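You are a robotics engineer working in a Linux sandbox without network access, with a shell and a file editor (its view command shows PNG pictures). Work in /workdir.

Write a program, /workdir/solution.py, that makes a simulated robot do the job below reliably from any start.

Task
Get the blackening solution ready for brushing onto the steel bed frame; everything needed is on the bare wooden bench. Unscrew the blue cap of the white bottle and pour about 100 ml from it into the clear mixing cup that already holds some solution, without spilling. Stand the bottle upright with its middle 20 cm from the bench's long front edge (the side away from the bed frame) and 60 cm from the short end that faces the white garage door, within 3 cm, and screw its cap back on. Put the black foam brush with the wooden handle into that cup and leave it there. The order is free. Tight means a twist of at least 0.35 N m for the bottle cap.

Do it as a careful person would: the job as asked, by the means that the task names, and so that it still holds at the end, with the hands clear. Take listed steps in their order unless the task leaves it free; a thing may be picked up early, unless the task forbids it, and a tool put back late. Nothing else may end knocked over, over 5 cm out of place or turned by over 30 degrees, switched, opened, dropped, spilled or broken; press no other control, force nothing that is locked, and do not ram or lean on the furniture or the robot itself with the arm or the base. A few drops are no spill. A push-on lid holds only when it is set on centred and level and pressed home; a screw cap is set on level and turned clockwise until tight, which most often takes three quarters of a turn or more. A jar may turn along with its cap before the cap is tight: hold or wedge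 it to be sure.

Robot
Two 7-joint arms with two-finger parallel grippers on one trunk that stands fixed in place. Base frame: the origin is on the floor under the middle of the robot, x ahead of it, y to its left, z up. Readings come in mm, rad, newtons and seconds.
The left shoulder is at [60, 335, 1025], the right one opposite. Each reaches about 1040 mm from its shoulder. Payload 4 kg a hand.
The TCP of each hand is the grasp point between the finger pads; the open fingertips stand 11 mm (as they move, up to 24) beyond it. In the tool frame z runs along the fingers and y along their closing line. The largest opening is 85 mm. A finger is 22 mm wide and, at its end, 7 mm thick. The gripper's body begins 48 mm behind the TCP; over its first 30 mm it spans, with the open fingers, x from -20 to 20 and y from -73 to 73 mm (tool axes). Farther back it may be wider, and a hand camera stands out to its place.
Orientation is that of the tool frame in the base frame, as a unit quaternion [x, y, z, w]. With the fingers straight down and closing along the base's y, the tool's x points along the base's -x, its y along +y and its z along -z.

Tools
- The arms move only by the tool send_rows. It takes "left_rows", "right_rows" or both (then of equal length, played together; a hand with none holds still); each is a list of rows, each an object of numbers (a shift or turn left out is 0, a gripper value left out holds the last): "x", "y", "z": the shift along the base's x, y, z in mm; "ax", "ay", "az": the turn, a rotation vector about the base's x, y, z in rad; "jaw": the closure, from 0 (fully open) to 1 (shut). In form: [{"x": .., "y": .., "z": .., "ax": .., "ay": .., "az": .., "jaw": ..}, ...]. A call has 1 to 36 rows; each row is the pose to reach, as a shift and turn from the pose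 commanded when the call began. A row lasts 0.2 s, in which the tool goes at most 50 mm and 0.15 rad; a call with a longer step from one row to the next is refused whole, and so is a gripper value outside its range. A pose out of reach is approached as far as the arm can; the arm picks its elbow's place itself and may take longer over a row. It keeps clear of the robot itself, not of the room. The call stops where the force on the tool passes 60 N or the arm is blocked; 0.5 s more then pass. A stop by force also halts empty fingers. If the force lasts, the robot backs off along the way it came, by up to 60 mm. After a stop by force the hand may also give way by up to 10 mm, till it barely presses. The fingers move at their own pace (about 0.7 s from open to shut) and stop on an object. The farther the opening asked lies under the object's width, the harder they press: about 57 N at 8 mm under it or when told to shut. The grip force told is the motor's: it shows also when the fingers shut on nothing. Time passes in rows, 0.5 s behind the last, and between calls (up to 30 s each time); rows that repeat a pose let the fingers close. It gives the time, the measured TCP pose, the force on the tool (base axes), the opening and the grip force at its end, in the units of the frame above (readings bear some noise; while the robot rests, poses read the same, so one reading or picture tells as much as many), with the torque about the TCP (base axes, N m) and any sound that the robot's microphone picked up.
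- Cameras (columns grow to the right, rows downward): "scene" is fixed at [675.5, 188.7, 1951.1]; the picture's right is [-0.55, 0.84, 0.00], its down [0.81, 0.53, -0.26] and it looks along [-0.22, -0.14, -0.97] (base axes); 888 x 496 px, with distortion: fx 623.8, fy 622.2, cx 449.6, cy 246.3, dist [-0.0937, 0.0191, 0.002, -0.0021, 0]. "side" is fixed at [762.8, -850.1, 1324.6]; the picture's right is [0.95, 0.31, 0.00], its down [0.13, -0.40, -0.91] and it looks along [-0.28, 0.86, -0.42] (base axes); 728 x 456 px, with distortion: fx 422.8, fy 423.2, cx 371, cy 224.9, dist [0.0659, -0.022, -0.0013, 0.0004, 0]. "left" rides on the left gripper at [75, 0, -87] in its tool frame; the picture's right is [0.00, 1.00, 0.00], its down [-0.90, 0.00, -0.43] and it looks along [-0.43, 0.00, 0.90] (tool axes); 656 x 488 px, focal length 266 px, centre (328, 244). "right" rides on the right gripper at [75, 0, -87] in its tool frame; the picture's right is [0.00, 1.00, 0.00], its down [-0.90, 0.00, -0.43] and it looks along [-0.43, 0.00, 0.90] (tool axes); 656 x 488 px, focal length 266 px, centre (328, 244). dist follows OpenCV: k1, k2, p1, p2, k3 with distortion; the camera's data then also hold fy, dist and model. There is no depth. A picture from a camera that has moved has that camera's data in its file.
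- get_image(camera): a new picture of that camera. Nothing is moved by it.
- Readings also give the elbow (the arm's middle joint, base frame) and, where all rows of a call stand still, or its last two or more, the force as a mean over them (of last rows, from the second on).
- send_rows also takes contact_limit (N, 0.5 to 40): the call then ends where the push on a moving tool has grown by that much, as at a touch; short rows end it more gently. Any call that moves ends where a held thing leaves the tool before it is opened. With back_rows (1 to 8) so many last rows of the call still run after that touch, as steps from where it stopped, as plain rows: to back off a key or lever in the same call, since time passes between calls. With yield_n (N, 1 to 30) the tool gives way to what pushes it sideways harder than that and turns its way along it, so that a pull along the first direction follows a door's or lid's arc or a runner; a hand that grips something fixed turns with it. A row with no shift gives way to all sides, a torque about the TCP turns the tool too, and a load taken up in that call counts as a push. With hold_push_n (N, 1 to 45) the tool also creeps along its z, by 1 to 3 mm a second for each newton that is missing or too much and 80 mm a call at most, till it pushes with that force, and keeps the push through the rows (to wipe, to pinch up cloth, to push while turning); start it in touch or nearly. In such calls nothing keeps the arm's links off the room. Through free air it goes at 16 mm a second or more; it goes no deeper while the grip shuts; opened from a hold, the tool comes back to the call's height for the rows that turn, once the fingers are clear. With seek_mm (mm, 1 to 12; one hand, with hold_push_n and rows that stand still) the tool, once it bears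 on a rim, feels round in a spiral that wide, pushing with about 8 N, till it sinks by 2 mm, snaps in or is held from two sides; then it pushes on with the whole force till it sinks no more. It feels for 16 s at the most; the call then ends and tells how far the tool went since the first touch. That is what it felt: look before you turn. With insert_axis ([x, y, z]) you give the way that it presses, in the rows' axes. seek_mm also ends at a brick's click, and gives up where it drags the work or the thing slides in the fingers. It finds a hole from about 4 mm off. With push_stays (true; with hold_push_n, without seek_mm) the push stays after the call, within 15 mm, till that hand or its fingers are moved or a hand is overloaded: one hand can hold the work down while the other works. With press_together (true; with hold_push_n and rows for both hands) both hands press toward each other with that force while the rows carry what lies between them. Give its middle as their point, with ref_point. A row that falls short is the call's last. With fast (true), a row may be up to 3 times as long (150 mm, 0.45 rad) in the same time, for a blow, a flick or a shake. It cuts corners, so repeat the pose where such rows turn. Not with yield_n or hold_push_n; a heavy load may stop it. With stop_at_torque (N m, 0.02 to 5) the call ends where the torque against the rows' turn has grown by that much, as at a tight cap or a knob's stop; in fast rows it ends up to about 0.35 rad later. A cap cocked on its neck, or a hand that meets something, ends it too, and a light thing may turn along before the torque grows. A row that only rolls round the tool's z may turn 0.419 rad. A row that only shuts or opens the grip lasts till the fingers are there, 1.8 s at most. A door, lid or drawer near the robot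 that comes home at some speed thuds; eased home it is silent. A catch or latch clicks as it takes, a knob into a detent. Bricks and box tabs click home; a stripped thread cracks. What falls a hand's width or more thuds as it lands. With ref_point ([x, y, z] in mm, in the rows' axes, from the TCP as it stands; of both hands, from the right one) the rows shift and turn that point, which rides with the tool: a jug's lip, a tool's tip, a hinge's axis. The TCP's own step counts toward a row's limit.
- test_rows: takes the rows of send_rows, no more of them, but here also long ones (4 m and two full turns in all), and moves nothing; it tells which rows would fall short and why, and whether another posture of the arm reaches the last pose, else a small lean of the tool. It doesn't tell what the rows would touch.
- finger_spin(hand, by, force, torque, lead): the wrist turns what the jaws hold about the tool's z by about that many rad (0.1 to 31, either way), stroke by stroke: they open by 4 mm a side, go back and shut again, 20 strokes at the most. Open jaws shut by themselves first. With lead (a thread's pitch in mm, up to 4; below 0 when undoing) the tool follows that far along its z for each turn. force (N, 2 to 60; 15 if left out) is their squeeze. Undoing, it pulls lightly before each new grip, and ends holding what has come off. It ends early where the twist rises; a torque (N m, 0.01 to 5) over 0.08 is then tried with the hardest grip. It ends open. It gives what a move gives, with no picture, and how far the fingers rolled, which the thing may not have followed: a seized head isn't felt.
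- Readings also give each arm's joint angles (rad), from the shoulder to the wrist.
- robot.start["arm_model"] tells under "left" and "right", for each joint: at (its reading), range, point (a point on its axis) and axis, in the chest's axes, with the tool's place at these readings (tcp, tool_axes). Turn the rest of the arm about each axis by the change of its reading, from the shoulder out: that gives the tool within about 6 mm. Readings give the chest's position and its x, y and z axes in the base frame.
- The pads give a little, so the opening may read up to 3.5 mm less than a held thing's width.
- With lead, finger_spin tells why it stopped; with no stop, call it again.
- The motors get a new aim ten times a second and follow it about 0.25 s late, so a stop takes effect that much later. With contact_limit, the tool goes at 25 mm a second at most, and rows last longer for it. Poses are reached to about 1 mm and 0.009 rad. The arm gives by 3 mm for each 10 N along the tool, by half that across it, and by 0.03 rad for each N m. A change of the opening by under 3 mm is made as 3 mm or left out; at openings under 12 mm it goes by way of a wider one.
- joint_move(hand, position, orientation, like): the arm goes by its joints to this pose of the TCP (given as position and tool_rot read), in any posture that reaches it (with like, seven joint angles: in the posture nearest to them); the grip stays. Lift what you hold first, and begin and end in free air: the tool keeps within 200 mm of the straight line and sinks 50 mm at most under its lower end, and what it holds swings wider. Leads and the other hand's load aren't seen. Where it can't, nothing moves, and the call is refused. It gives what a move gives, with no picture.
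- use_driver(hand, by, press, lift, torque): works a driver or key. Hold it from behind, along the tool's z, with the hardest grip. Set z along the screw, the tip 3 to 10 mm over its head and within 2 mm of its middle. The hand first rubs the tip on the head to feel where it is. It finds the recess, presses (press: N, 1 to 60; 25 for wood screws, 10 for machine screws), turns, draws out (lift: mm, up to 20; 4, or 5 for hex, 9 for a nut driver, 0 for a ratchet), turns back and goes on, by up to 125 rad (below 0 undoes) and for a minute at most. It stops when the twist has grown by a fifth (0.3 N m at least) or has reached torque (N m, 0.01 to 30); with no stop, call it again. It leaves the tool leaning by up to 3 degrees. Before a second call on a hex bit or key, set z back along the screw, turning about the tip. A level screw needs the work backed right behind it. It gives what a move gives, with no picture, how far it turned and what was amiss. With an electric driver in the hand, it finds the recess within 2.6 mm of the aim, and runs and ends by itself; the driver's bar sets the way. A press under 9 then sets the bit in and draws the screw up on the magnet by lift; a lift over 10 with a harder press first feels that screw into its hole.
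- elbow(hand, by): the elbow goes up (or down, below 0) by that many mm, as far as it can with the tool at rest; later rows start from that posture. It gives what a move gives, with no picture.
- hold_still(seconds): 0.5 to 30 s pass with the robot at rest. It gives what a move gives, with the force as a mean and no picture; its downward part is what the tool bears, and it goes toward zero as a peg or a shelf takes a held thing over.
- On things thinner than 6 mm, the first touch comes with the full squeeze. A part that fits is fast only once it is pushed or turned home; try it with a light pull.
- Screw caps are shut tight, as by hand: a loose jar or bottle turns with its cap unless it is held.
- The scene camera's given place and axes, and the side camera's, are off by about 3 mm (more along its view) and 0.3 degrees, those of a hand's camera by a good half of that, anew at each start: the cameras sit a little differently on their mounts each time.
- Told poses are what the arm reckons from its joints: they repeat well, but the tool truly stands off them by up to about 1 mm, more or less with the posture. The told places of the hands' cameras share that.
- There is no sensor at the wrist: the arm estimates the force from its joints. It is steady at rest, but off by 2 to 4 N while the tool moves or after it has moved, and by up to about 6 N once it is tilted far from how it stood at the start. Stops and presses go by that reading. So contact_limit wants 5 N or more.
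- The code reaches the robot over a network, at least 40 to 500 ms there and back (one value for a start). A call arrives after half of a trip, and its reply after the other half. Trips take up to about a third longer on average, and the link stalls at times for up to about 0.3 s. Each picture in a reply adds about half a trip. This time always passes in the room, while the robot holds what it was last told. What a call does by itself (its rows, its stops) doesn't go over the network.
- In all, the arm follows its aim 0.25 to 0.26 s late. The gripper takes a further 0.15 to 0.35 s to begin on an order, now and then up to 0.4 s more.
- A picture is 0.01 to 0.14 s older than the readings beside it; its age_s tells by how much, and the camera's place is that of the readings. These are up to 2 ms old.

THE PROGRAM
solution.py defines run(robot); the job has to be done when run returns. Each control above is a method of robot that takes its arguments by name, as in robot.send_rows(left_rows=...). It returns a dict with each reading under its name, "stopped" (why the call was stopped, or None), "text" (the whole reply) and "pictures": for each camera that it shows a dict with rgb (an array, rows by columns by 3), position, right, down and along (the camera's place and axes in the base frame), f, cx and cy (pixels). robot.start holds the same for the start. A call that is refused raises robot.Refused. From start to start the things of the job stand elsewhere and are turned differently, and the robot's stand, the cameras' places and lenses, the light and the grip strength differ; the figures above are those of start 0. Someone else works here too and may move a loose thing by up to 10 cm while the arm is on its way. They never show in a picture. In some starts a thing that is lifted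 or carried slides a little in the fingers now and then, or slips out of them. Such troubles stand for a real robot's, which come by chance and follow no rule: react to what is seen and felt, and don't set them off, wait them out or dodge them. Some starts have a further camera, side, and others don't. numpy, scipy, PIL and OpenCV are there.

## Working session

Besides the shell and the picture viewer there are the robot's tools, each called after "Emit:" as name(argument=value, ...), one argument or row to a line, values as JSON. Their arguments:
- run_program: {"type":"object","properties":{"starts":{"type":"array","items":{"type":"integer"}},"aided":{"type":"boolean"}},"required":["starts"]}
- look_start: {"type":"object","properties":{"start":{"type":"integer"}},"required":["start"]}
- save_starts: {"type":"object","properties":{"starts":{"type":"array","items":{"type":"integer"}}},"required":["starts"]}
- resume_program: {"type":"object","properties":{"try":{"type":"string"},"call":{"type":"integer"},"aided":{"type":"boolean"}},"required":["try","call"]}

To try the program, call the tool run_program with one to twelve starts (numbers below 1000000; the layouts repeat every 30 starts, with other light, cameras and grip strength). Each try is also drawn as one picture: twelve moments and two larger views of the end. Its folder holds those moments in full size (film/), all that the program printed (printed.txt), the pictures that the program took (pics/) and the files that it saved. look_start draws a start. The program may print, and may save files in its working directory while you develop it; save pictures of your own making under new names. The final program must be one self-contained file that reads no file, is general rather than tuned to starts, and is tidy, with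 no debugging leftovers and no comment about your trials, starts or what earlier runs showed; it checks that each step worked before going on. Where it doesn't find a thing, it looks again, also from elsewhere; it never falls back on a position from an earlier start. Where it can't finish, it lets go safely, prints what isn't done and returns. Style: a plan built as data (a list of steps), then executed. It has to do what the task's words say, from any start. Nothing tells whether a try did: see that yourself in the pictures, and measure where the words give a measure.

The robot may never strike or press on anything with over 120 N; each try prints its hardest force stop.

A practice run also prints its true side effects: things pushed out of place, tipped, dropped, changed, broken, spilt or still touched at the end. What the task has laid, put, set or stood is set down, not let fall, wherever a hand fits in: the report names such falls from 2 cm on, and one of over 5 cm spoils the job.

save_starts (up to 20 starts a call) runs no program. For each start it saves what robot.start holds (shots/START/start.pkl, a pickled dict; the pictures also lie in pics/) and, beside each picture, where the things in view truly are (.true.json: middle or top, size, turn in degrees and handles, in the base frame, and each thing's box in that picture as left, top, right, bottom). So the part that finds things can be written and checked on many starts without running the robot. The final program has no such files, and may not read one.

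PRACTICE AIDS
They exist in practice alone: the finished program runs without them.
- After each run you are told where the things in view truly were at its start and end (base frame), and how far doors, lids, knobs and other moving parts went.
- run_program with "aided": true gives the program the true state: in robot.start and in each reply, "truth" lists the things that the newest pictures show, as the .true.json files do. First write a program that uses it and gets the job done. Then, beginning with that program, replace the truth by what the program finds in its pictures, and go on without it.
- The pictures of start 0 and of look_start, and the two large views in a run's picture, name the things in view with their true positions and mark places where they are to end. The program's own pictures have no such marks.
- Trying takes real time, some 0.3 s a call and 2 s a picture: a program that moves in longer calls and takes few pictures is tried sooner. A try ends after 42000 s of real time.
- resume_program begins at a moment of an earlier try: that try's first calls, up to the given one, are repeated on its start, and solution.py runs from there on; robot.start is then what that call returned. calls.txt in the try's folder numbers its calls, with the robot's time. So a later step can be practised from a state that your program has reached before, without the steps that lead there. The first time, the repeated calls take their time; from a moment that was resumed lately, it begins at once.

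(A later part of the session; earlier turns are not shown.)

```bash
cd /workdir && sed -n 960,1390p solution.py
```

```text
        best = best_way(i, j, np.stack([tops[i], overs[j]], 1))
        random = np.random.default_rng(0)
        for spread in (0.6, 1.0, 1.4):
            if best[0] < 1.2:
                break
            i, j = random.choice(rises, 250), random.choice(lifts, 250)
            via = tops[i] + random.uniform(0.1, 0.9, (250, 7)) * (overs[j] - tops[i])
            via += spread * random.normal(0, (0.3, 0.3, 0.2, 0.3, 0.4, 0.4, 0.4), (250, 7))
            via = np.clip(via, 0.2 - self.arm.limit, self.arm.limit - 0.2)
            via[:, 3] = np.maximum(via[:, 3], 0.4)
            best = min(best, best_way(i, j, np.stack([tops[i], via, overs[j]], 1)), key=lambda way: way[0])
        return best

    def travel(self, p, R):
        """Goes to the pose through free air, into the posture with the elbow up."""
        cost, rise, lift, postures = self.plan_travel(p, R)
        if not np.isfinite(cost):
            raise NoWay(f"there is no free way for the {self.name} hand")
        if rise:
            self.go(self.p + rise * UP)
        stops = [self.read("joint angles")]
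        for posture in postures:
            legs = 1 + int(np.max(np.abs(posture - stops[-1]) / (1.3, 1.3, 1.3, 1.3, 1.6, 1.6, 3.2)))
            stops += list(np.linspace(stops[-1], posture, legs + 1)[1:])
        poses = [self.arm.forward(stop)[:2] for stop in stops[1:-1]] + [(p + lift * UP, R)]
        for posture, pose in zip(stops[1:], poses):
            self.swing(posture, *pose)
        if lift or norm(self.p - p) > 3:
            self.go(p, R)

    def swing(self, posture, p, R):
        """Goes by the joints to the posture or, where the robot won't, by rows along the same way."""
        try:
            stopped = self.link.call("joint_move", hand=self.name, position=listed(p), like=listed(posture),
                                     orientation=listed(Rotation.from_matrix(R).as_quat()))["stopped"]
        except Refusal:
            stopped = self.follow(*self.arm.forward(np.linspace(self.read("joint angles"), posture, 12)[1:])[:2])
        if stopped or norm(self.p - p) > 25:
            raise Trouble(f"the {self.name} arm was stopped on its way ({stopped or 'out of reach'})")

    def upright(self, p, wrist=None):
        """The tool's axes for pointing straight down at p, with the last joint at that angle or about as it is."""
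        if wrist is None:
            wrist = np.clip(self.read("joint angles")[6], -2.4, 2.4)
        R = tool_axes(rad(np.arange(0, 360, 2.0)), np.pi / 2)
        return R[np.argmin(np.abs(self.arm.solve(np.tile(p, (len(R), 1)), R)[0][:, 6] - wrist))]

    def park(self):
        """Goes out of the way of the other arm and of the scene camera."""
        rest = self.arm.shoulder + (305, np.sign(self.arm.shoulder[1]) * 215, 130)
        if norm(self.p - rest) > 60:
            self.travel(rest, self.upright(rest))


# ---------------------------------------------------------------- planning

GRIP_PITCH, GRIP_HEIGHT, GRIP_SHORT, STAND_OFF = rad(13), 83.0, 2.0, 115.0
CAP_GRIP, CAP_LOOK, CAP_OPENING, BENCH_SHY, WRIST_END = 7.0, 91.0, 52.0, 2.0, 2.6
LOW_CARRY, HIGH_CARRY = 26.0, RIM_HEIGHT + 26
LIP_BEYOND, LIP_CLEARANCE, DRY_TILT, MOST_TILT = 2.0, 11.0, rad(56), rad(108)
BRUSH_OPENING, NARROW_OPENING, BRUSH_STAND_OFF, BRUSH_CARRY, HANDLE_END = 64.0, 32.0, 100.0, 40.0, -62.0

BOTTLE_BALLS = np.vstack([np.c_[26 * heading(rad(np.arange(0, 360, 45.0))) + 11 * UP, np.full(8, 12.0)],
                          [(0, 0, 38, 38), (0, 0, 76, 38), (0, 0, 112, 38), (0, 0, 145, 22), (0, 0, 160, 19)]])
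CAP_BALLS = np.array([(0.0, 0.0, 14.0, 20.0)])
TURNING_HAND = np.array([(0, 0, 10, 35), (0, 0, -50, 70), (0, 0, -125, 110), (0, 0, -240, 55)], float)
BRUSH_BALLS = np.array([(x, 0, 0, 8) for x in (-80, -60, -40, -20, 0, 20)]
                       + [(x, y, 0, 10) for x in (31, 47, 63, 79) for y in (-17, 0, 17)], float)


class Grip:
    """Where a held thing's frame lies in the tool frame."""

    def __init__(self, tool_p, tool_R):
        """From the tool's pose in the thing's frame."""
        self.tool_p, self.tool_R = tool_p, tool_R

    def tool(self, p, R):
        """The tool's pose with the thing at p, R."""
        return p + apply(R, self.tool_p), R @ self.tool_R

    def thing(self, p, R):
        """The thing's pose with the tool at p, R."""
        R = R @ np.swapaxes(self.tool_R, -1, -2)
        return p - apply(R, self.tool_p), R

    def after(self, p, R):
        """The grip after the thing has slid to p, R in its own frame."""
        return Grip((self.tool_p - p) @ R, R.T @ self.tool_R)

    def load(self, balls):
        return place_balls(balls, *self.thing(np.zeros(3), np.eye(3)))


SIDE_GRIP = Grip(np.array([-GRIP_SHORT, 0, GRIP_HEIGHT]), tool_axes(0.0, GRIP_PITCH))


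def slid(slide):
    """The foot and axes of a bottle whose mouth has gone forward, aside and up, and that leans forward, by so much."""
    axes = turn((0, 1, 0), slide[..., 3])
    return slide[..., :3] + NECK_TOP * (UP - axes[..., 2]), axes


def cheapest(cost, what):
    if not np.isfinite(cost).any():
        raise NoWay(f"there is no way to {what}")
    return np.argmin(cost)


def side_approach(xy, yaw, back):
    """The tool's pose that far back from holding the standing bottle."""
    return SIDE_GRIP.tool(on_bench(xy) - np.asarray(back)[..., None] * heading(yaw), turn(UP, yaw))


def side_costs(hand, xy):
    """Directions from which to take or leave the bottle standing at xy, and their costs.

    As a last resort the hand passes under the cup's rim, where the cup is narrower than its post.
    """
    yaws = rad(np.arange(-120, 121, 5.0))
    p, R = side_approach(xy, yaws[:, None], np.linspace(0, STAND_OFF, 4))
    p = np.concatenate([p, p[:, -1:] + 60 * UP], 1)
    body, skip = hand_balls(FULL_OPENING), ("bottle", "bench", "brush")
    under_rim = 2 + hand.cost(p, R, body, skip + ("cup",)) + 3 * hand.cost(p, R, body, skip, least=-8)
    return yaws, np.minimum(hand.cost(p, R, body, skip), under_rim)


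def least_gap(gaps):
    """The least gap along each way; one that is too small at the start has the first quarter of the way to grow."""
    return (gaps + np.maximum(8 - gaps[:, :1], 0) * ramp(np.linspace(0, 1, gaps.shape[1]), 0.25, 0)).min(1)


def plan_level_way(hand, grip, balls, width, start, end, lifts, skip):
    """A way between two places (x, y, height, yaw) for a held thing with these balls: its cost and the tool's poses."""
    t, bends, others = np.linspace(0, 1, 13)[:, None], (-140.0, -75, -35, 0, 35, 75, 140), hand.other.balls
    dx, dy, lift, dyaw = grid(bends, bends, lifts, rad([-35, 0, 35]))
    way = start + t * (end - start) + 4 * t * (1 - t) * np.c_[dx, dy, 0 * dx, dyaw][:, None]
    way[..., 2] = lift[:, None]
    way = np.concatenate([np.tile(start, (len(way), 1, 1)), way, np.tile(end, (len(way), 1, 1))], 1)
    at, axes = on_bench(way, way[..., 2]), turn(UP, way[..., 3])
    p, R = grip.tool(at, axes)
    cost, elbow = hand.reach(p, R)
    cost += (np.hypot(dx, dy) / 400 + np.abs(dyaw) / 4 + (lift - min(lifts)) / 250
             + np.mean((np.maximum(100 - hand.room.bench.measure(way)[..., 0], 0) / 45) ** 2, 1))
    fine = np.isfinite(cost)
    load = place_balls(balls, at[fine, 1:-1], axes[fine, 1:-1])
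    load_gaps = np.minimum(hand.room.clearance(load, skip), gap_between(load, others))
    hand_gaps = hand.gap(p[fine, 1:], R[fine, 1:], elbow[fine, 1:], hand_balls(width), skip, others)
    cost[fine] += strain(least_gap(load_gaps), 6, 26) + strain(least_gap(hand_gaps), 6, 45)
    best = np.argmin(cost)
    return cost[best], (p[best, 1:-1], R[best, 1:-1])


def plan_carry(hand, grip, start, end):
    """The cost of carrying the bottle between two places, and the way."""
    lifts = [lift for lift in (LOW_CARRY, 50.0, HIGH_CARRY, HIGH_CARRY + 60) if lift >= max(start[2], end[2]) - 12]
    return plan_level_way(hand, grip, BOTTLE_BALLS, hand.width, start, end, lifts or [start[2]], ("bottle", "bench"))


def best_carry(hand, grip, start, ends, costs, what):
    """Among the cheapest ends, the best one together with the way there."""
    best = (np.inf,)
    for k in np.argsort(costs)[:10]:
        if costs[k] < best[0]:
            cost, way = plan_carry(hand, grip, start, ends[k])
            best = min(best, (costs[k] + 0.5 * cost, ends[k], way), key=lambda choice: choice[0])
    if not np.isfinite(best[0]):
        raise NoWay(f"there is no way to {what}")
    return best[1:]


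def standing_gap(room, xy):
    """How far the bottle would stand from other things at each place."""
    return room.clearance(place_balls(BOTTLE_BALLS, on_bench(xy), np.eye(3)), ("bottle", "bench"))


def over_cap(hand, xy, top):
    """The tool's poses for holding, and for looking at, a cap whose top is that high at each place."""
    p = on_bench(xy[..., None, :], top + np.array([CAP_GRIP, CAP_LOOK + 20]))
    toward = p[..., :1, :] - hand.arm.shoulder
    return p, tool_axes(np.arctan2(toward[..., 1], toward[..., 0]), np.pi / 2)


def work_costs(left, right, places):
    """The cost of working the cap with the bottle at each place (x, y, height, yaw)."""
    room, taking = left.room, NO_BALLS
    if room.cap is not None:
        taking = place_balls(TURNING_HAND, *over_cap(right, room.cap, CAP_HEIGHT)).reshape(-1, 4)
    p, R = side_approach(places[:, None], places[:, None, 3], np.array([0, 40.0]))
    bottles = place_balls(BOTTLE_BALLS, on_bench(places), np.eye(3))
    return (right.cost(*over_cap(right, places, CAP_TOP), TURNING_HAND, ("bottle",))
            + left.cost(p, R, hand_balls(FULL_OPENING), ("bottle", "bench", "brush"), taking)
            + strain(np.minimum(standing_gap(room, places), gap_between(bottles, taking)), 10, 45)
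            + strain(room.bench.measure(places)[:, 0], BOTTLE_RADIUS + 12, BOTTLE_RADIUS + 45)
            + 2 * np.maximum(places[:, 3] - rad(10), 0))


def plan_work_spot(left, right, grip, start):
    """Where to stand the bottle so that both hands can work on it, and the way there."""
    from_front, from_end, yaw = grid(np.arange(55, 230, 20.0), np.arange(350, 950, 30.0), rad(np.arange(-80, 26, 15.0)))
    places = np.c_[left.room.bench.point(from_front, from_end), 0 * yaw, yaw]
    costs = work_costs(left, right, places) + norm(places[:, :2] - start[:2]) / 1200 + np.abs(yaw - start[3]) / 10
    return best_carry(left, grip, start, places, costs, "stand the bottle within reach of both hands")


def plan_cap_spot(hand):
    """A bare place on the bench for the cap, well away from the other hand."""
    from_front, from_end = grid(np.arange(45, 260, 15.0), np.arange(400, 1200, 20.0))
    xy = hand.room.bench.point(from_front, from_end)
    p, R = over_cap(hand, xy, CAP_HEIGHT)
    apart = gap_between(place_balls(TURNING_HAND, p, R).reshape(len(xy), -1, 4), hand.other.balls)
    costs = (hand.cost(p, R, TURNING_HAND, ("bench", "cap"), least=-15) + strain(apart, 15, 150)
             + strain(from_front, 30, 120) + norm(xy - hand.arm.shoulder[:2]) / 1000)
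    return xy[cheapest(costs, "lay the cap down")]


def pour_poses(grip, cup, yaw, side, tilt):
    """The tool's pose with the bottle tilted to one side of its heading, clear of the rim.

    Upright, the bottle is beside the cup; as it tilts, its lip comes over the cup's middle.
    """
    tilt = np.asarray(tilt, float)
    back = NECK_TOP - np.linspace(0, NECK_TOP, 85)
    bulge = np.interp(NECK_TOP - back, *BOTTLE.T) - NECK_RADIUS
    sine, cosine = np.sin(tilt)[..., None], np.cos(tilt)[..., None]
    over_cup = bulge * cosine - back * sine > -LIP_BEYOND - RIM_RADIUS - LIP_CLEARANCE
    height = RIM_HEIGHT + LIP_CLEARANCE + 15 * ramp(tilt, rad(40), 0)
    height = height + np.max((back * cosine + bulge * sine) * over_cup, -1)
    side = np.asarray(side, float)[..., None]
    R = turn(side * heading(yaw), tilt) @ turn(UP, yaw)
    beyond = LIP_BEYOND - 60 * ramp(tilt, rad(45), 0)[..., None]
    lip = on_bench(cup, height) + beyond * side * heading(yaw - np.pi / 2)
    p, R = grip.tool(lip - apply(R, NECK_TOP * UP - side * (0, NECK_RADIUS, 0)), R)
    balls = place_balls(hand_balls(2 * BOTTLE_RADIUS), p, R)
    room = (balls[..., 3] + LIP_CLEARANCE) ** 2 - np.maximum(norm(balls[..., :2] - cup) - RIM_RADIUS, 0) ** 2
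    lift = (BENCH_TOP + RIM_HEIGHT + np.sqrt(np.abs(room)) - balls[..., 2]) * (room > 0)
    return p + lift.max(-1, initial=0)[..., None] * UP, R


CAMERA_AT = np.array([75.0, 0.0, -87.0])
CAMERA_AXES = np.array([[0, 1, 0], [-0.903, 0, -0.429], [-0.429, 0, 0.903]])


def watch_costs(hand, cup):
    """Poses from which the hand's camera looks down into the cup, past its own fingers, and their costs."""
    toward = cup - hand.arm.shoulder[:2]
    look, distance, steep, down, aside, roll = grid(
        np.arctan2(toward[1], toward[0]) + rad(np.arange(-100, 101, 20.0)), (280, 330, 390), rad([55, 60, 66]),
        rad([0, 8, 16, 24]), rad([-32, -16, 0, 16, 32]), rad(np.arange(-135, 181, 45.0)))
    sight = tool_axes(look, steep, roll)
    eye = on_bench(cup, 35) + 40 * heading(look) - distance[:, None] * sight[..., 2]
    R = sight @ turn((0, 1, 0), down) @ turn((1, 0, 0), aside)
    p = eye - apply(R, CAMERA_AT)
    seen = (rings([(0, 42), (RIM_HEIGHT, RIM_RADIUS + 8)], on_bench(cup)) - eye[:, None]) @ R @ CAMERA_AXES.T
    u, v = np.moveaxis(seen[..., :2] / np.maximum(seen[..., 2:], 1e-3), -1, 0)
    fine = (np.abs(u).max(1) < 1.0) & (v.min(1) > -0.85) & ((v - 0.3 * np.abs(u)).max(1) < 0.03)
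    fine &= norm((p + 14 * R[..., 2])[:, :2] - cup) > RIM_RADIUS + 25
    p, R, eye = p[fine], R[fine], eye[fine]
    cost = hand.cost(p[:, None] + np.array([0, 50.0])[:, None] * UP, R[:, None], hand.body, ("bottle",), least=15)
    cost += ((distance - 280) / 300 + 2 * np.abs(steep - rad(61)) + np.abs(aside) / 5 + np.abs(roll) / 20)[fine]
    order = np.argsort(cost)[:min(900, np.isfinite(cost).sum())]
    return p[order], R[order], eye[order], cost[order]


def in_sight(eyes, cup, balls):
    """For each eye, the share of the liquid's far edge that the balls leave free."""
    away = np.arctan2(cup[1] - eyes[:, 1], cup[0] - eyes[:, 0])
    edge = on_bench(cup, 45) + 41 * heading(away[:, None] + rad(np.arange(-50, 51, 12.5)))
    ray = eyes[:, None] - edge
    ray /= norm(ray)[..., None]
    offsets = balls[:, :3] - edge[..., None, :]
    passing = norm(offsets) ** 2 - np.einsum("erbi,eri->erb", offsets, ray) ** 2
    return np.all(passing > balls[:, 3] ** 2, -1).mean(-1)


def plan_pour(left, right, grip, start, spurned):
    """The heading and side for pouring, the way there, and the pose from which the right hand watches.

    Spurned are places from which watching has failed.
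    """
    room, cup = left.room, left.room.cup
    yaws, sides = grid(rad(np.arange(-100, 101, 10.0)), (-1, 1))
    tilts = rad([0, 22, 45, 68, 88, np.degrees(MOST_TILT)])
    p, R = pour_poses(grip, cup, yaws[:, None], sides[:, None], tilts)
    loads = place_balls(grip.load(BOTTLE_BALLS), p, R)
    costs = (left.cost(p, R, hand_balls(left.width), ("bottle", "cup"))
             + strain(room.clearance(loads, ("bottle", "cup")).min(1), 12, 40)
             + np.abs(yaws - rad(-25)) / 6)
    watch_p, watch_R, eye, watch_cost = watch_costs(right, cup)
    for place in spurned:
        watch_cost += 2 * ramp(norm(eye - place), 130, 30)
    watcher = right.arm.balls(watch_p, watch_R, right.arm.solve(watch_p, watch_R)[1], right.body)
    best = (np.inf,)
    for k in np.argsort(costs)[:24]:
        if not len(watch_cost) or costs[k] + watch_cost.min() >= best[0]:
            break
        pourer = left.arm.balls(p[k], R[k], left.arm.solve(p[k], R[k])[1], left.body)
        watching = (watch_cost + strain(gap_between(watcher, pourer.reshape(-1, 4)), 20, 70)
                    + strain(in_sight(eye, cup, pourer[3:5].reshape(-1, 4)), 0.3, 0.9))
        w = np.argmin(watching)
        if costs[k] + watching[w] < best[0]:
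            foot = grip.thing(p[k, 0], R[k, 0])[0]
            cost, way = plan_carry(left, grip, start, np.r_[foot - BENCH_TOP * UP, yaws[k]])
            choice = (costs[k] + watching[w] + 0.5 * cost, yaws[k], sides[k], way, (watch_p[w], watch_R[w]))
            best = min(best, choice, key=lambda c: c[0])
    if not np.isfinite(best[0]):
        raise NoWay("there is no way to pour into the cup and watch it")
    return best[1:]


def brush_grip(along, pitch, roll=0.0, slant=0.0):
    """The grip on the lying brush's handle, with the fingertips just off the bench; a slant about it adds reach."""
    reach, R = finger_reach(2 * HANDLE_RADIUS), turn((1, 0, 0), slant)
    height = reach * np.sin(pitch) + 11 * abs(np.cos(pitch)) + 1.5 + 16 * abs(slant)
    return Grip(R @ (along - (reach - 16) * np.cos(pitch), 0, height - FOAM_HEIGHT / 2), R @ tool_axes(0.0, pitch, roll))


DIP_GRIPS = [brush_grip(HANDLE_END, pitch) for pitch in rad([42, 50, 58])]
RELAY_GRIPS = [brush_grip(along, *how) for along, slants in ((0, [0, -9, 9]), (HANDLE_END, [0]))
               for how in zip(*grid(rad([50, 70, 90, 110, 130]), (0, np.pi), rad(slants)))]
LEANS = rad([0, -14, 14])

# A hand takes the lying brush with a grip and carries it, level, to an end.
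# A dip is the yaw and the lean for going on from there into the cup.
Move = namedtuple("Move", "hand grip end cost dip")


def swung(slide):
    """The frame of a brush whose handle has gone forward and aside between the pads, and has turned, by so much."""
    axes = turn((0, 1, 0), slide[..., 2])
    return slide * (1, 1, 0) + HANDLE_END * ((1, 0, 0) - axes[..., 0]), axes


def way_in(p, R):
    """The way of the open hand to the handle."""
    return p[..., None, :] - np.array([BRUSH_STAND_OFF, 60, 25, 0])[:, None] * R[..., None, :, 2]


def pick_costs(hand, grip, poses, opening=BRUSH_OPENING):
    """The cost of getting to the handle of the brush that lies at each pose."""
    p, R = grip.tool(*level(poses))
    path = np.concatenate([way_in(p, R), p[:, None] + BRUSH_CARRY * UP], 1)
    return hand.cost(path, R[:, None], hand_balls(opening), ("brush", "bench"), hand.other.balls, 0, 25)


def best_opening(hand, grip, brush):
    """The cost of getting to the handle of the brush at that pose, and the opening; a narrow one is for tight places."""
    return min((pick_costs(hand, grip, brush[None], opening)[0] + penalty, opening)
               for opening, penalty in ((BRUSH_OPENING, 0.0), (NARROW_OPENING, 1.0)))


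def resting_costs(room, poses):
    """What it costs that the brush at each pose is near other things, or near an edge that it could fall over."""
    balls = place_balls(BRUSH_BALLS, *level(poses))
    return (strain(room.clearance(balls, ("brush", "bench")), 12, 50)
            + 1.5 * strain(room.bench.measure(balls).min((1, 2)), 20, 130))


def dipping(cup, yaw, lean, height):
    """The frame of the brush with its foam down in the cup's middle, and that high over the cup's floor."""
    R = turn(UP, yaw) @ turn((0, 1, 0), np.pi / 2 + lean)
    return on_bench(cup, CUP_FLOOR + FOAM_LENGTH / 2 + height) - (BRUSH_LENGTH - FOAM_LENGTH) / 2 * R[..., 0], R


def backing_away(p, R):
    """The way of the open hand from the brush in the cup."""
    return p[..., None, :] - np.array([40, 90.0])[:, None] * R[..., None, :, 2]


def dip_costs(hand, grip, yaw, lean):
    """The cost of lowering the brush into the cup, and of backing away, for each yaw and lean."""
    p, R = grip.tool(*dipping(hand.room.cup, yaw[:, None], lean[:, None], np.linspace(HIGH_CARRY, 0, 3)))
    path = np.concatenate([p, backing_away(p[:, -1], R[:, 0])], 1)
    return hand.cost(path, R, hand_balls(BRUSH_OPENING), ("brush",), hand.other.balls, 4, 20) + 3 * lean ** 2


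def brush_yaw(axes):
    """The direction that the foam has when the brush is tilted back to level."""
    return np.arctan2(-axes[..., 0, 1], axes[..., 1, 1])


def rising(poses, middle, axes):
    """The frames of the brush from level at the poses to hanging in those frames; the foam goes up first, then across."""
    t = np.linspace(0, 1, 11)
    turned, shifted = ramp(t, 0.1, 1), np.c_[ramp(t, 0.4, 1), ramp(t, 0.4, 1), ramp(t, 0, 0.5)]
    spin, pitch = wrap(brush_yaw(axes) - poses[..., 2]), np.arctan2(-axes[..., 2, 0], axes[..., 2, 2])
    R = turn(UP, poses[..., 2:] + spin[..., None] * turned) @ turn((0, 1, 0), pitch[..., None] * turned)
    first, last = (p + Brush.TIP * frame[..., 0] for p, frame in (level(poses, BRUSH_CARRY), (middle, axes)))
    return first[..., None, :] + shifted * (last - first)[..., None, :] - Brush.TIP * R[..., 0], R


def rising_costs(hand, grip, frames):
    return (hand.cost(*grip.tool(*frames), hand_balls(2 * HANDLE_RADIUS), ("brush",), hand.other.balls)
            + strain(hand.room.clearance(place_balls(BRUSH_BALLS, *frames), ("brush",)).min(1), 6, 25))


def stages(hand, grip, xy, distances, yaws):
    """Poses for the level brush with its foam's end at those distances from a place, and their costs."""
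    around, away, yaw = grid(rad(np.arange(0, 360, 30.0)), distances, yaws)
    poses = np.c_[xy + (away[:, None] * heading(around) - Brush.TIP * heading(yaw))[:, :2], yaw]
    return poses, resting_costs(hand.room, poses) + 0.5 * pick_costs(hand, grip, poses)


def plan_dips(hand, grip, yaws):
    """Poses beside the cup for the level brush, the cost of going on from each into the cup, and the yaw and lean there."""
    poses, costs = stages(hand, grip, hand.room.cup, (100, 140), yaws)
    best = np.argsort(costs)[:min(200, np.isfinite(costs).sum())]
    index, spin, lean = grid(best, rad(np.arange(-160, 161, 40.0)), LEANS)
    poses, yaw = poses[index], poses[index, 2] + spin
    costs = costs[index] + dip_costs(hand, grip, yaw, lean) + np.abs(spin) / 4
    fine = np.flatnonzero(np.isfinite(costs))
    costs[fine] += rising_costs(hand, grip, rising(poses[fine], *dipping(hand.room.cup, yaw[fine], lean[fine], HIGH_CARRY)))
    best = np.argsort(costs)[:np.isfinite(costs).sum()]
    best = best[np.unique(index[best], return_index=True)[1]]
    return poses[best], costs[best], np.c_[yaw, lean][best]


def plan_sinking(hand, grip):
    """The way on which the lifted brush gets level again, close over a free part of the bench."""
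    middle, axes = grip.thing(hand.p, hand.R)
    tip, yaw = middle + Brush.TIP * axes[:, 0], brush_yaw(axes)
    poses, costs = stages(hand, grip, tip[:2], np.arange(20, 301, 40.0), yaw + rad(np.arange(-160, 161, 20.0)))
    poses, costs = poses[np.isfinite(costs)], costs[np.isfinite(costs)]
    middles, frames = (part[:, -2::-1] for part in rising(poses, middle, axes))
    costs += rising_costs(hand, grip, (middles, frames)) + distance_costs(np.append(middle[:2], yaw), poses)
    best = cheapest(costs, "lay the brush down")
    return grip.tool(middles[best], frames[best])


def distance_costs(starts, ends):
    return norm(ends[..., :2] - starts[..., :2]) / 600 + np.abs(ends[..., 2] - starts[..., 2]) / 8
```

```bash
cd /workdir && sed -n 1390,1810p solution.py
```

```text
    return norm(ends[..., :2] - starts[..., :2]) / 600 + np.abs(ends[..., 2] - starts[..., 2]) / 8


def few_cheapest(costs, poses, count):
    """Which of the brush's poses are the cheapest among those that lie well apart."""
    chosen = []
    while len(chosen) < count and np.isfinite(costs).any():
        chosen.append(np.argmin(costs))
        costs = np.where(distance_costs(poses[chosen[-1]], poses) < 0.15, np.inf, costs)
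    return chosen


def guess_costs(brush, moves):
    """The cost of each of one grip's moves from that pose, as if nothing stood in the straight way."""
    costs = moves.cost + best_opening(moves.hand, moves.grip, brush)[0] + distance_costs(brush, moves.end)
    fine = np.flatnonzero(np.isfinite(costs))
    straight = brush + np.linspace(0, 1, 9)[:, None] * (moves.end[fine, None] - brush)
    costs[fine] += moves.hand.reach(*moves.grip.tool(*level(straight, BRUSH_CARRY)))[0]
    return costs


def plan_brush_way(brush, move):
    """The cost of carrying the level brush from that pose to the move's end, and the way."""
    start, end = np.insert(brush, 2, BRUSH_CARRY), np.insert(move.end, 2, BRUSH_CARRY)
    return plan_level_way(move.hand, move.grip, BRUSH_BALLS, 2 * HANDLE_RADIUS, start, end, [BRUSH_CARRY],
                          ("brush", "bench"))


def best_move(brush, choices):
    """The best move from that pose, with its whole cost."""
    guesses, best = [], Move(None, None, None, np.inf, None)
    for moves in choices:
        costs = guess_costs(brush, moves)
        guesses += [Move(moves.hand, moves.grip, moves.end[k], costs[k], moves.dip[k])
                    for k in few_cheapest(costs, moves.end, 6)]
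    for move in sorted(guesses, key=lambda guess: guess.cost)[:60]:
        if move.cost < best.cost:
            best = min(best, move._replace(cost=move.cost + 0.5 * plan_brush_way(brush, move)[0]), key=lambda m: m.cost)
    return best


def plan_pick(hands, brush, missed):
    """How to move the lying brush on; the hands and grips that have missed it come last.

    Where no grip leads from here into the cup, the move has no dip: the brush is laid down at its end and taken anew.
    """
    room, yaws = hands[0].room, brush[2] + rad(np.arange(-280, 281, 20.0))
    dips = [Move(hand, grip, *plan_dips(hand, grip, yaws)) for hand in hands for grip in DIP_GRIPS]

    def relays(rests, onward):
        costs = onward + resting_costs(room, rests) + 0.6
        return [Move(hand, grip, rests, costs + pick_costs(hand, grip, rests) + grip.tool_R[:2, 2] ** 2 @ (1, 80),
                     [None] * len(rests)) for hand in hands for grip in RELAY_GRIPS]

    from_front, from_end, yaw = grid((80, 120, 160, 200), np.arange(250, 1000, 60.0), yaws)
    rests = np.c_[room.bench.point(from_front, from_end), yaw]
    rests = rests[np.isfinite(resting_costs(room, rests))]
    onward = np.min([pick_costs(moves.hand, moves.grip, rests)
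                     + (moves.cost + distance_costs(rests[:, None], moves.end)).min(1, initial=np.inf)
                     for moves in dips], 0)
    rests, onward = rests[np.isfinite(onward)], onward[np.isfinite(onward)]
    rests = rests[few_cheapest(np.min([guess_costs(brush, moves) for moves in relays(rests, onward)], 0), rests, 24)]
    choices = dips + relays(rests, np.array([best_move(rest, dips).cost for rest in rests]))
    move = best_move(brush, [moves._replace(cost=moves.cost + 0.7 * missed.count(moves[:2])) for moves in choices])
    if not np.isfinite(move.cost):
        raise NoWay("there is no way to take the brush")
    return move


# ---------------------------------------------------------------- the job

BOTTLE_SQUEEZE, CAP_SQUEEZE = 2 * BOTTLE_RADIUS - 12.5, 2 * CAP_RADIUS - 9
# What a thing must score to count as seen: anywhere, near where it was, and from close by.
LEAST_SCORES = {"bottle": (0.52, 0.52, 0.36), "cup": (0.58, 0.42, 0.42),
                "brush": (0.66, 0.64, 0.5), "cap": (0.62, 0.62, 0.62)}
RUNNING_EXCESS = 13.0    # by so many millilitres the level looks too high while the stream runs
ATTEMPTS = 8

Hold = namedtuple("Hold", "hand grip")


class Job:
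    """The state of the work, and its steps. A step that has failed can be begun again."""

    def __init__(self, robot):
        self.link = Link(robot)
        self.left, self.right = self.hands = Hand(self.link, "left"), Hand(self.link, "right")
        self.left.other, self.right.other = self.right, self.left
        self.room = None
        self.scene_error = np.zeros(3)    # what has to be added to places that the scene camera shows
        self.grip = None                  # how the left hand holds the bottle
        self.bottle_sight = None          # where its camera saw the bottle when it was taken
        self.capped = True                # the cap is on the neck
        self.cap_seat = None              # how high the left camera saw the cap when it was tight
        self.cap_aim = None               # where the right camera sees a top that is straight under it, in tool axes
        self.cap_sight = None             # where it saw the cap when that was taken
        self.cup_held = None              # the millilitres in the cup before pouring
        self.poured = 0.0
        self.spurned = []                 # places from which the level in the cup was not to be seen
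        self.brush_hold = None            # the hand with the brush, and its grip
        self.missed = []                  # hands and grips that have not got hold of the brush

    # ------------------------------------------------------------ looking

    def overview(self, camera="scene"):
        picture = dict(self.link.picture(camera))
        if camera == "scene":
            picture["position"] = picture["position"] + self.scene_error
        circle = heading(rad(np.arange(0, 360, 45.0))) @ np.array([picture["right"], picture["down"], picture["along"]])
        return View(picture, [ball[:3] + 0.85 * ball[3] * circle for hand in self.hands for ball in hand.balls])

    def spot(self, name, view, near=None, radius=0):
        """Where the view shows the thing, or None."""
        close = near is not None and norm(view.origin - on_bench(near)) < 480
        if name == "brush":
            pose, value = find_brush(view, self.room, near, radius)
        else:
            score = {"cup": rim_score if close else cup_score, "cap": loose_cap_score,
                     "bottle": bottle_score if self.capped else open_bottle_score}[name]
            cup = None if name == "cup" else self.room.cup
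            pose, value = find_round(lambda v, xy: score(v, xy) * (cup is None or norm(xy - cup) > RIM_RADIUS),
                                     view, self.room, near, radius)
        return pose if value >= LEAST_SCORES[name][int(near is not None) + int(close)] else None

    def park(self):
        """Takes the hands out of the way, the steeper one first, but for the one that holds the bottle."""
        for hand in sorted(self.hands, key=lambda hand: hand.R[2, 2]):
            if hand is self.right or self.grip is None:
                hand.park()

    def views(self):
        """Ever more looks at the bench: from above, from the free hands, and from the side."""
        yield self.overview()
        self.park()
        yield self.overview()
        for hand in self.hands:
            for y in () if len(hand.load) else (1.0, 0.1):
                p, R = hand.arm.shoulder * (1, y, 1) + (450, 0, 110), tool_axes(0.0, rad(66))
                if np.isfinite(hand.plan_travel(p, R)[0]):
                    hand.travel(p, R)
                    yield hand.view()
                    hand.park()
        if "side" in self.link.robot.start["pictures"]:
            yield self.overview("side")

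    def search(self, name):
        """Notes where the thing is, looking near where it was and then anywhere. Tells whether it is found."""
        known = getattr(self.room, name)
        for view in self.views():
            pose = None if known is None else self.spot(name, view, known, 125)
            if pose is None:
                pose = self.spot(name, view)
            if pose is not None:
                self.note_place(name, pose)
                return True
        return False

    def locate(self, name):
        if not self.search(name):
            raise Trouble(f"the {name} is nowhere to be seen")
        return getattr(self.room, name)

    def note_place(self, name, pose):
        """Takes over a place seen from afar if the thing has been moved; a closer look may have told the old one."""
        known = getattr(self.room, name)
        if known is None or norm(pose[:2] - known[:2]) > 13 or np.abs(wrap(pose[2:] - known[2:])).sum() > 0.08:
            setattr(self.room, name, pose)

    def update(self):
        """Notes where the things on the bench are now, as far as the scene camera shows them. Gives its view."""
        view = self.overview()
        self.room.set_clutter(carve([view], self.room, self.room.heights))
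        for name in LEAST_SCORES:
            known = getattr(self.room, name)
            pose = None if known is None else self.spot(name, view, known, 125)
            if pose is not None:
                self.note_place(name, pose)
        return view

    def look_around(self):
        """Cuts the clutter down to what further looks leave of it."""
        for view in self.views():
            self.room.set_clutter(carve([view], self.room, self.room.heights))

    def survey(self):
        views = [self.overview(), self.left.view(), self.right.view()]
        bench = find_bench(views)
        if bench is None:
            self.set_room(Room(Bench((400.0, 700.0), 0.0)))
            views = list(self.views())[1:]
            bench = find_bench(views)
            if bench is None:
                raise Trouble("the bench's edges are not to be seen")
        self.set_room(Room(bench))
        for name in ("cup", "bottle", "brush"):
            setattr(self.room, name, self.spot(name, views[0]))
        self.room.set_clutter(find_clutter(views, self.room))
        for name in ("cup", "bottle", "brush"):
            if getattr(self.room, name) is None and self.search(name):
                self.room.set_clutter(find_clutter(views, self.room))

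    def set_room(self, room):
        self.room = self.left.room = self.right.room = room

    # ------------------------------------------------------------ the bottle

    def take_bottle(self):
        """Takes the bottle from the side, looking again all the way in."""
        if self.grip is not None:
            return self.see_bottle()
        left, room = self.left, self.room
        self.right.park()
        if left.width < FULL_OPENING - 3:
            left.grip(FULL_OPENING)
        for _ in range(ATTEMPTS):
            yaws, costs = side_costs(left, self.locate("bottle"))
            yaw = yaws[cheapest(costs + np.abs(yaws - rad(-35)) / 8, "take the bottle")]
            left.travel(*side_approach(room.bottle, yaw, STAND_OFF))
            if self.close_in(yaw):
                return self.squeeze_bottle()
        raise Trouble("the bottle was never where the hand went")

    def close_in(self, yaw):
        """Brings the open fingers round the bottle. Tells whether it has stayed where it was."""
        left, room = self.left, self.room
        for back, leeway in ((60.0, 25.0), (0.0, 12.0)):
            xy = self.spot("bottle", left.view(), room.bottle, 20)
            if xy is None or norm(xy - room.bottle) > leeway:
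                if not back:
                    left.go(*side_approach(room.bottle, yaw, STAND_OFF))
                return False
            room.bottle = xy
            yaws, costs = side_costs(left, xy)
            if np.isinf(costs[np.argmin(np.abs(yaws - yaw))]):
                return False
            left.go(*side_approach(xy, yaw, back), step=16)
        return True

    def squeeze_bottle(self):
        """Closes the fingers on the middle of the bottle that stands between them."""
        left = self.left
        slide, self.capped = self.sight_bottle()
        if abs(slide[0]) > 4:
            left.go(left.p + slide[0] * SIDE_GRIP.thing(left.p, left.R)[1][:, 0], step=10)
        left.grip(BOTTLE_SQUEEZE)
        self.grip, left.load, self.room.bottle = SIDE_GRIP, SIDE_GRIP.load(BOTTLE_BALLS), None
        self.check_bottle()
        self.bottle_sight, self.capped = self.sight_bottle()

    def holds_bottle(self):
        return abs(self.left.width - 2 * BOTTLE_RADIUS) < 8 and self.left.read("grasp_force") > 15

    def check_bottle(self):
        if not self.holds_bottle():
            raise Trouble("the bottle is not in the hand")

    def sight_bottle(self):
        """How the left camera sees the bottle, from where it belongs between the fingers, and whether its cap is on."""
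        view, (origin, frame) = self.left.view(), SIDE_GRIP.thing(self.left.p, self.left.R)

        def pose(slide):
            foot, axes = slid(slide)
            return origin + foot @ frame.T, axes[..., 2] @ frame.T

        slide, value = find_within(lambda s: held_score(view, *pose(s)),
                                   (-28, -3, -30, -0.3), (24, 3, 10, 0.25), (2, 1, 1.5, 0.06))
        if value < 0.45:
            raise Trouble("the bottle is not to be seen between the fingers")
        return slide, wears_cap(view, *pose(slide))

    def see_bottle(self):
        """Notes whether the standing bottle's cap is on, or how the lifted bottle sits between the fingers now."""
        self.check_bottle()
        slide, capped = self.sight_bottle()
        if self.bottle_place()[2] < 3:
            self.capped = capped
        else:
            slide = (slide - self.bottle_sight * (0, 0, 1, 0)) * (1, 0, 1, abs(slide[3]) > 0.045)
            self.grip = SIDE_GRIP.after(*slid(slide))
            self.left.load = self.grip.load(BOTTLE_BALLS)

    def bottle_slide(self):
        """How far the pads have moved on the bottle."""
        return norm(self.grip.tool_p - SIDE_GRIP.tool_p)

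    def bottle_place(self):
        """The held bottle's x, y, height over the bench and heading."""
        foot, axes = self.grip.thing(self.left.p, self.left.R)
        return np.r_[foot - BENCH_TOP * UP, np.arctan2(axes[1, 0], axes[0, 0])]

    def carry(self, p, R):
        """Lifts the bottle and takes it along the way."""
        self.left.go(p[0], R[0], step=15)
        self.check_bottle()
        self.left.go(p[1:], R[1:], step=22, swing=0.08)
        self.see_bottle()

    def set_down(self, place):
        """Lowers the bottle till it stands, and lets it settle between the open fingers."""
        p, R = self.grip.tool(on_bench(place), turn(UP, place[3]))
        self.left.go(p + 15 * UP, R, step=15)
        self.left.touch(p - 1.0 * UP, force=9)
        self.check_bottle()
        self.room.bottle = self.bottle_place()[:2]
        self.left.grip(FULL_OPENING)
        self.grip, self.left.load = None, NO_BALLS

    def stand_for_work(self):
        """Has the bottle stand, freshly held, where the right hand reaches its top."""
        self.take_bottle()
        self.update()
        place = self.bottle_place()
        cost = work_costs(self.left, self.right, place[None])[0]
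        if place[2] < 3 and self.grip is SIDE_GRIP and cost < 0.9:
            return
        self.right.park()
        place, way = plan_work_spot(self.left, self.right, self.grip, place)
        self.carry(*way)
        self.set_down(place)
        self.left.go(*side_approach(self.room.bottle, place[3], 0.0))
        self.squeeze_bottle()

    def leave_bottle(self, spots, costs):
        """Stands the held bottle on the best of the spots, backs away and looks whether it stands there."""
        start = self.bottle_place()
        spot = spots[cheapest(costs, "find room for the bottle")]
        yaws, costs = side_costs(self.left, spot)
        ends = np.c_[np.tile(spot, (len(yaws), 1)), 0 * yaws, yaws]
        costs += np.abs(yaws - start[3]) / 8
        place, way = best_carry(self.left, self.grip, start, ends, costs, "bring the bottle there")
        self.carry(*way)
        self.set_down(place)
        self.left.go(*side_approach(self.room.bottle, place[3], STAND_OFF), step=20)
        xy = self.spot("bottle", self.left.view(), spot, 30)
        if xy is None or norm(xy - spot) > 20:
            raise Trouble("the bottle does not stand where it should")
        self.left.park()

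    def place_bottle(self):
        self.take_bottle()
        self.right.park()
        self.update()
        offsets = np.vstack([r * heading(rad(np.arange(0, 360, 45.0)))[:, :2] for r in (0, 8, 16)])
        spots = self.room.bench.point(GOAL_FROM_FRONT, GOAL_FROM_END) + offsets
        self.leave_bottle(spots, strain(standing_gap(self.room, spots), 2, 10) + norm(offsets) / 16)

    def stand_bottle_aside(self):
        if self.grip is not None:
            spots = self.room.bench.point(*grid(np.arange(80, 230, 20.0), np.arange(150, 800, 30.0)))
            self.leave_bottle(spots, strain(standing_gap(self.room, spots), 10, 130) + norm(spots - self.left.p[:2]) / 1500)

    # ------------------------------------------------------------ the cap

    def look_down(self, view, score, xy):
        """The place of a round top under the right hand."""
        found, value = find_round(score, view, self.room, xy, 20)
        if value < 0.4:
            raise Trouble("what the hand came for is not under it")
        return found

    def reach_round_cap(self, score, xy, top, wrist):
        """Brings the open fingers round the cap; two looks from opposite sides cancel the camera's own error."""
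        right, over, half_turn = self.right, on_bench(xy, top + CAP_LOOK), np.copysign(np.pi, wrist)
        right.grip(CAP_OPENING)
        right.travel(over, right.upright(over, wrist - half_turn))
        first = self.look_down(right.view(), score, xy)
        right.roll(half_turn * right.arm.sense[6])
        second = self.look_down(right.view(), score, xy)
        if norm(first - second) > 10:
            raise Trouble("the two looks at the cap disagree")
        xy, R = (first + second) / 2, tool_axes(np.arctan2(right.R[1, 0], right.R[0, 0]), np.pi / 2)
        self.cap_aim = (on_bench(second) - on_bench(xy)) @ R
        right.go(on_bench(xy, top + CAP_GRIP + np.array([60, 26])), R, step=15)
        if right.touch(on_bench(xy, top + CAP_GRIP), force=10, step=4):
            right.go(on_bench(xy, top + CAP_LOOK), R, step=15)
            raise Trouble("the fingers met something on their way round the cap")

    def holds_cap(self):
        return abs(self.right.width - 2 * CAP_RADIUS) < 4 and self.right.read("grasp_force") > 5

    def see_cap(self, view):
        """Where the right camera sees the held cap, from where it belongs, in tool axes."""
        p, R = self.right.p, self.right.R
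        shift, value = find_within(lambda s: held_cap_score(view, p + (s + (CAP_GRIP + CAP_HEIGHT) * UP) @ R.T, -R[:, 2]),
                                   (-10, -4, -22), (10, 4, 16), (1, 0.7, 1.5))
        if value < 0.3 or not self.holds_cap():
            raise Trouble("the cap is not in the hand")
        return shift

    def spin(self, **how):
        """Turns the cap. Tells why that has stopped."""
        text = self.link.call("finger_spin", hand="right", force=40, **how)["text"]
        self.check_bottle()
        return text.partition("stopped:")[2].strip()

    def cap_level(self):
        """How high the left camera sees the cap on the held bottle; endless where it sees none."""
        view, place = self.left.view(), self.bottle_place()
        seat = on_bench(place, CAP_TOP - CAP_HEIGHT)
        foot, value = find_within(lambda p: worn_cap_score(view, p), seat - (16, 16, 8), seat + (16, 16, 14), (1.5, 1.5, 1))
        return foot[2] if value > 0.35 else np.inf

    def unscrew(self):
        right = self.right
        if self.cap_seat is None:
            self.cap_seat = self.cap_level()
        self.reach_round_cap(top_score, self.bottle_place()[:2], CAP_TOP, -WRIST_END)
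        for _ in range(3):
            self.spin(by=-14.0, torque=1.5, lead=-3.0)
            if self.holds_cap():
                break
        else:
            raise Trouble("the cap has not come off")
        right.load = CAP_BALLS
        right.go(on_bench(right.p, CAP_TOP + 60), step=8)
        self.see_bottle()
        if self.capped:
            raise Trouble("the cap is still on the neck")

    def lay_cap(self):
        """Lays the cap on the bench if the right hand has it."""
```

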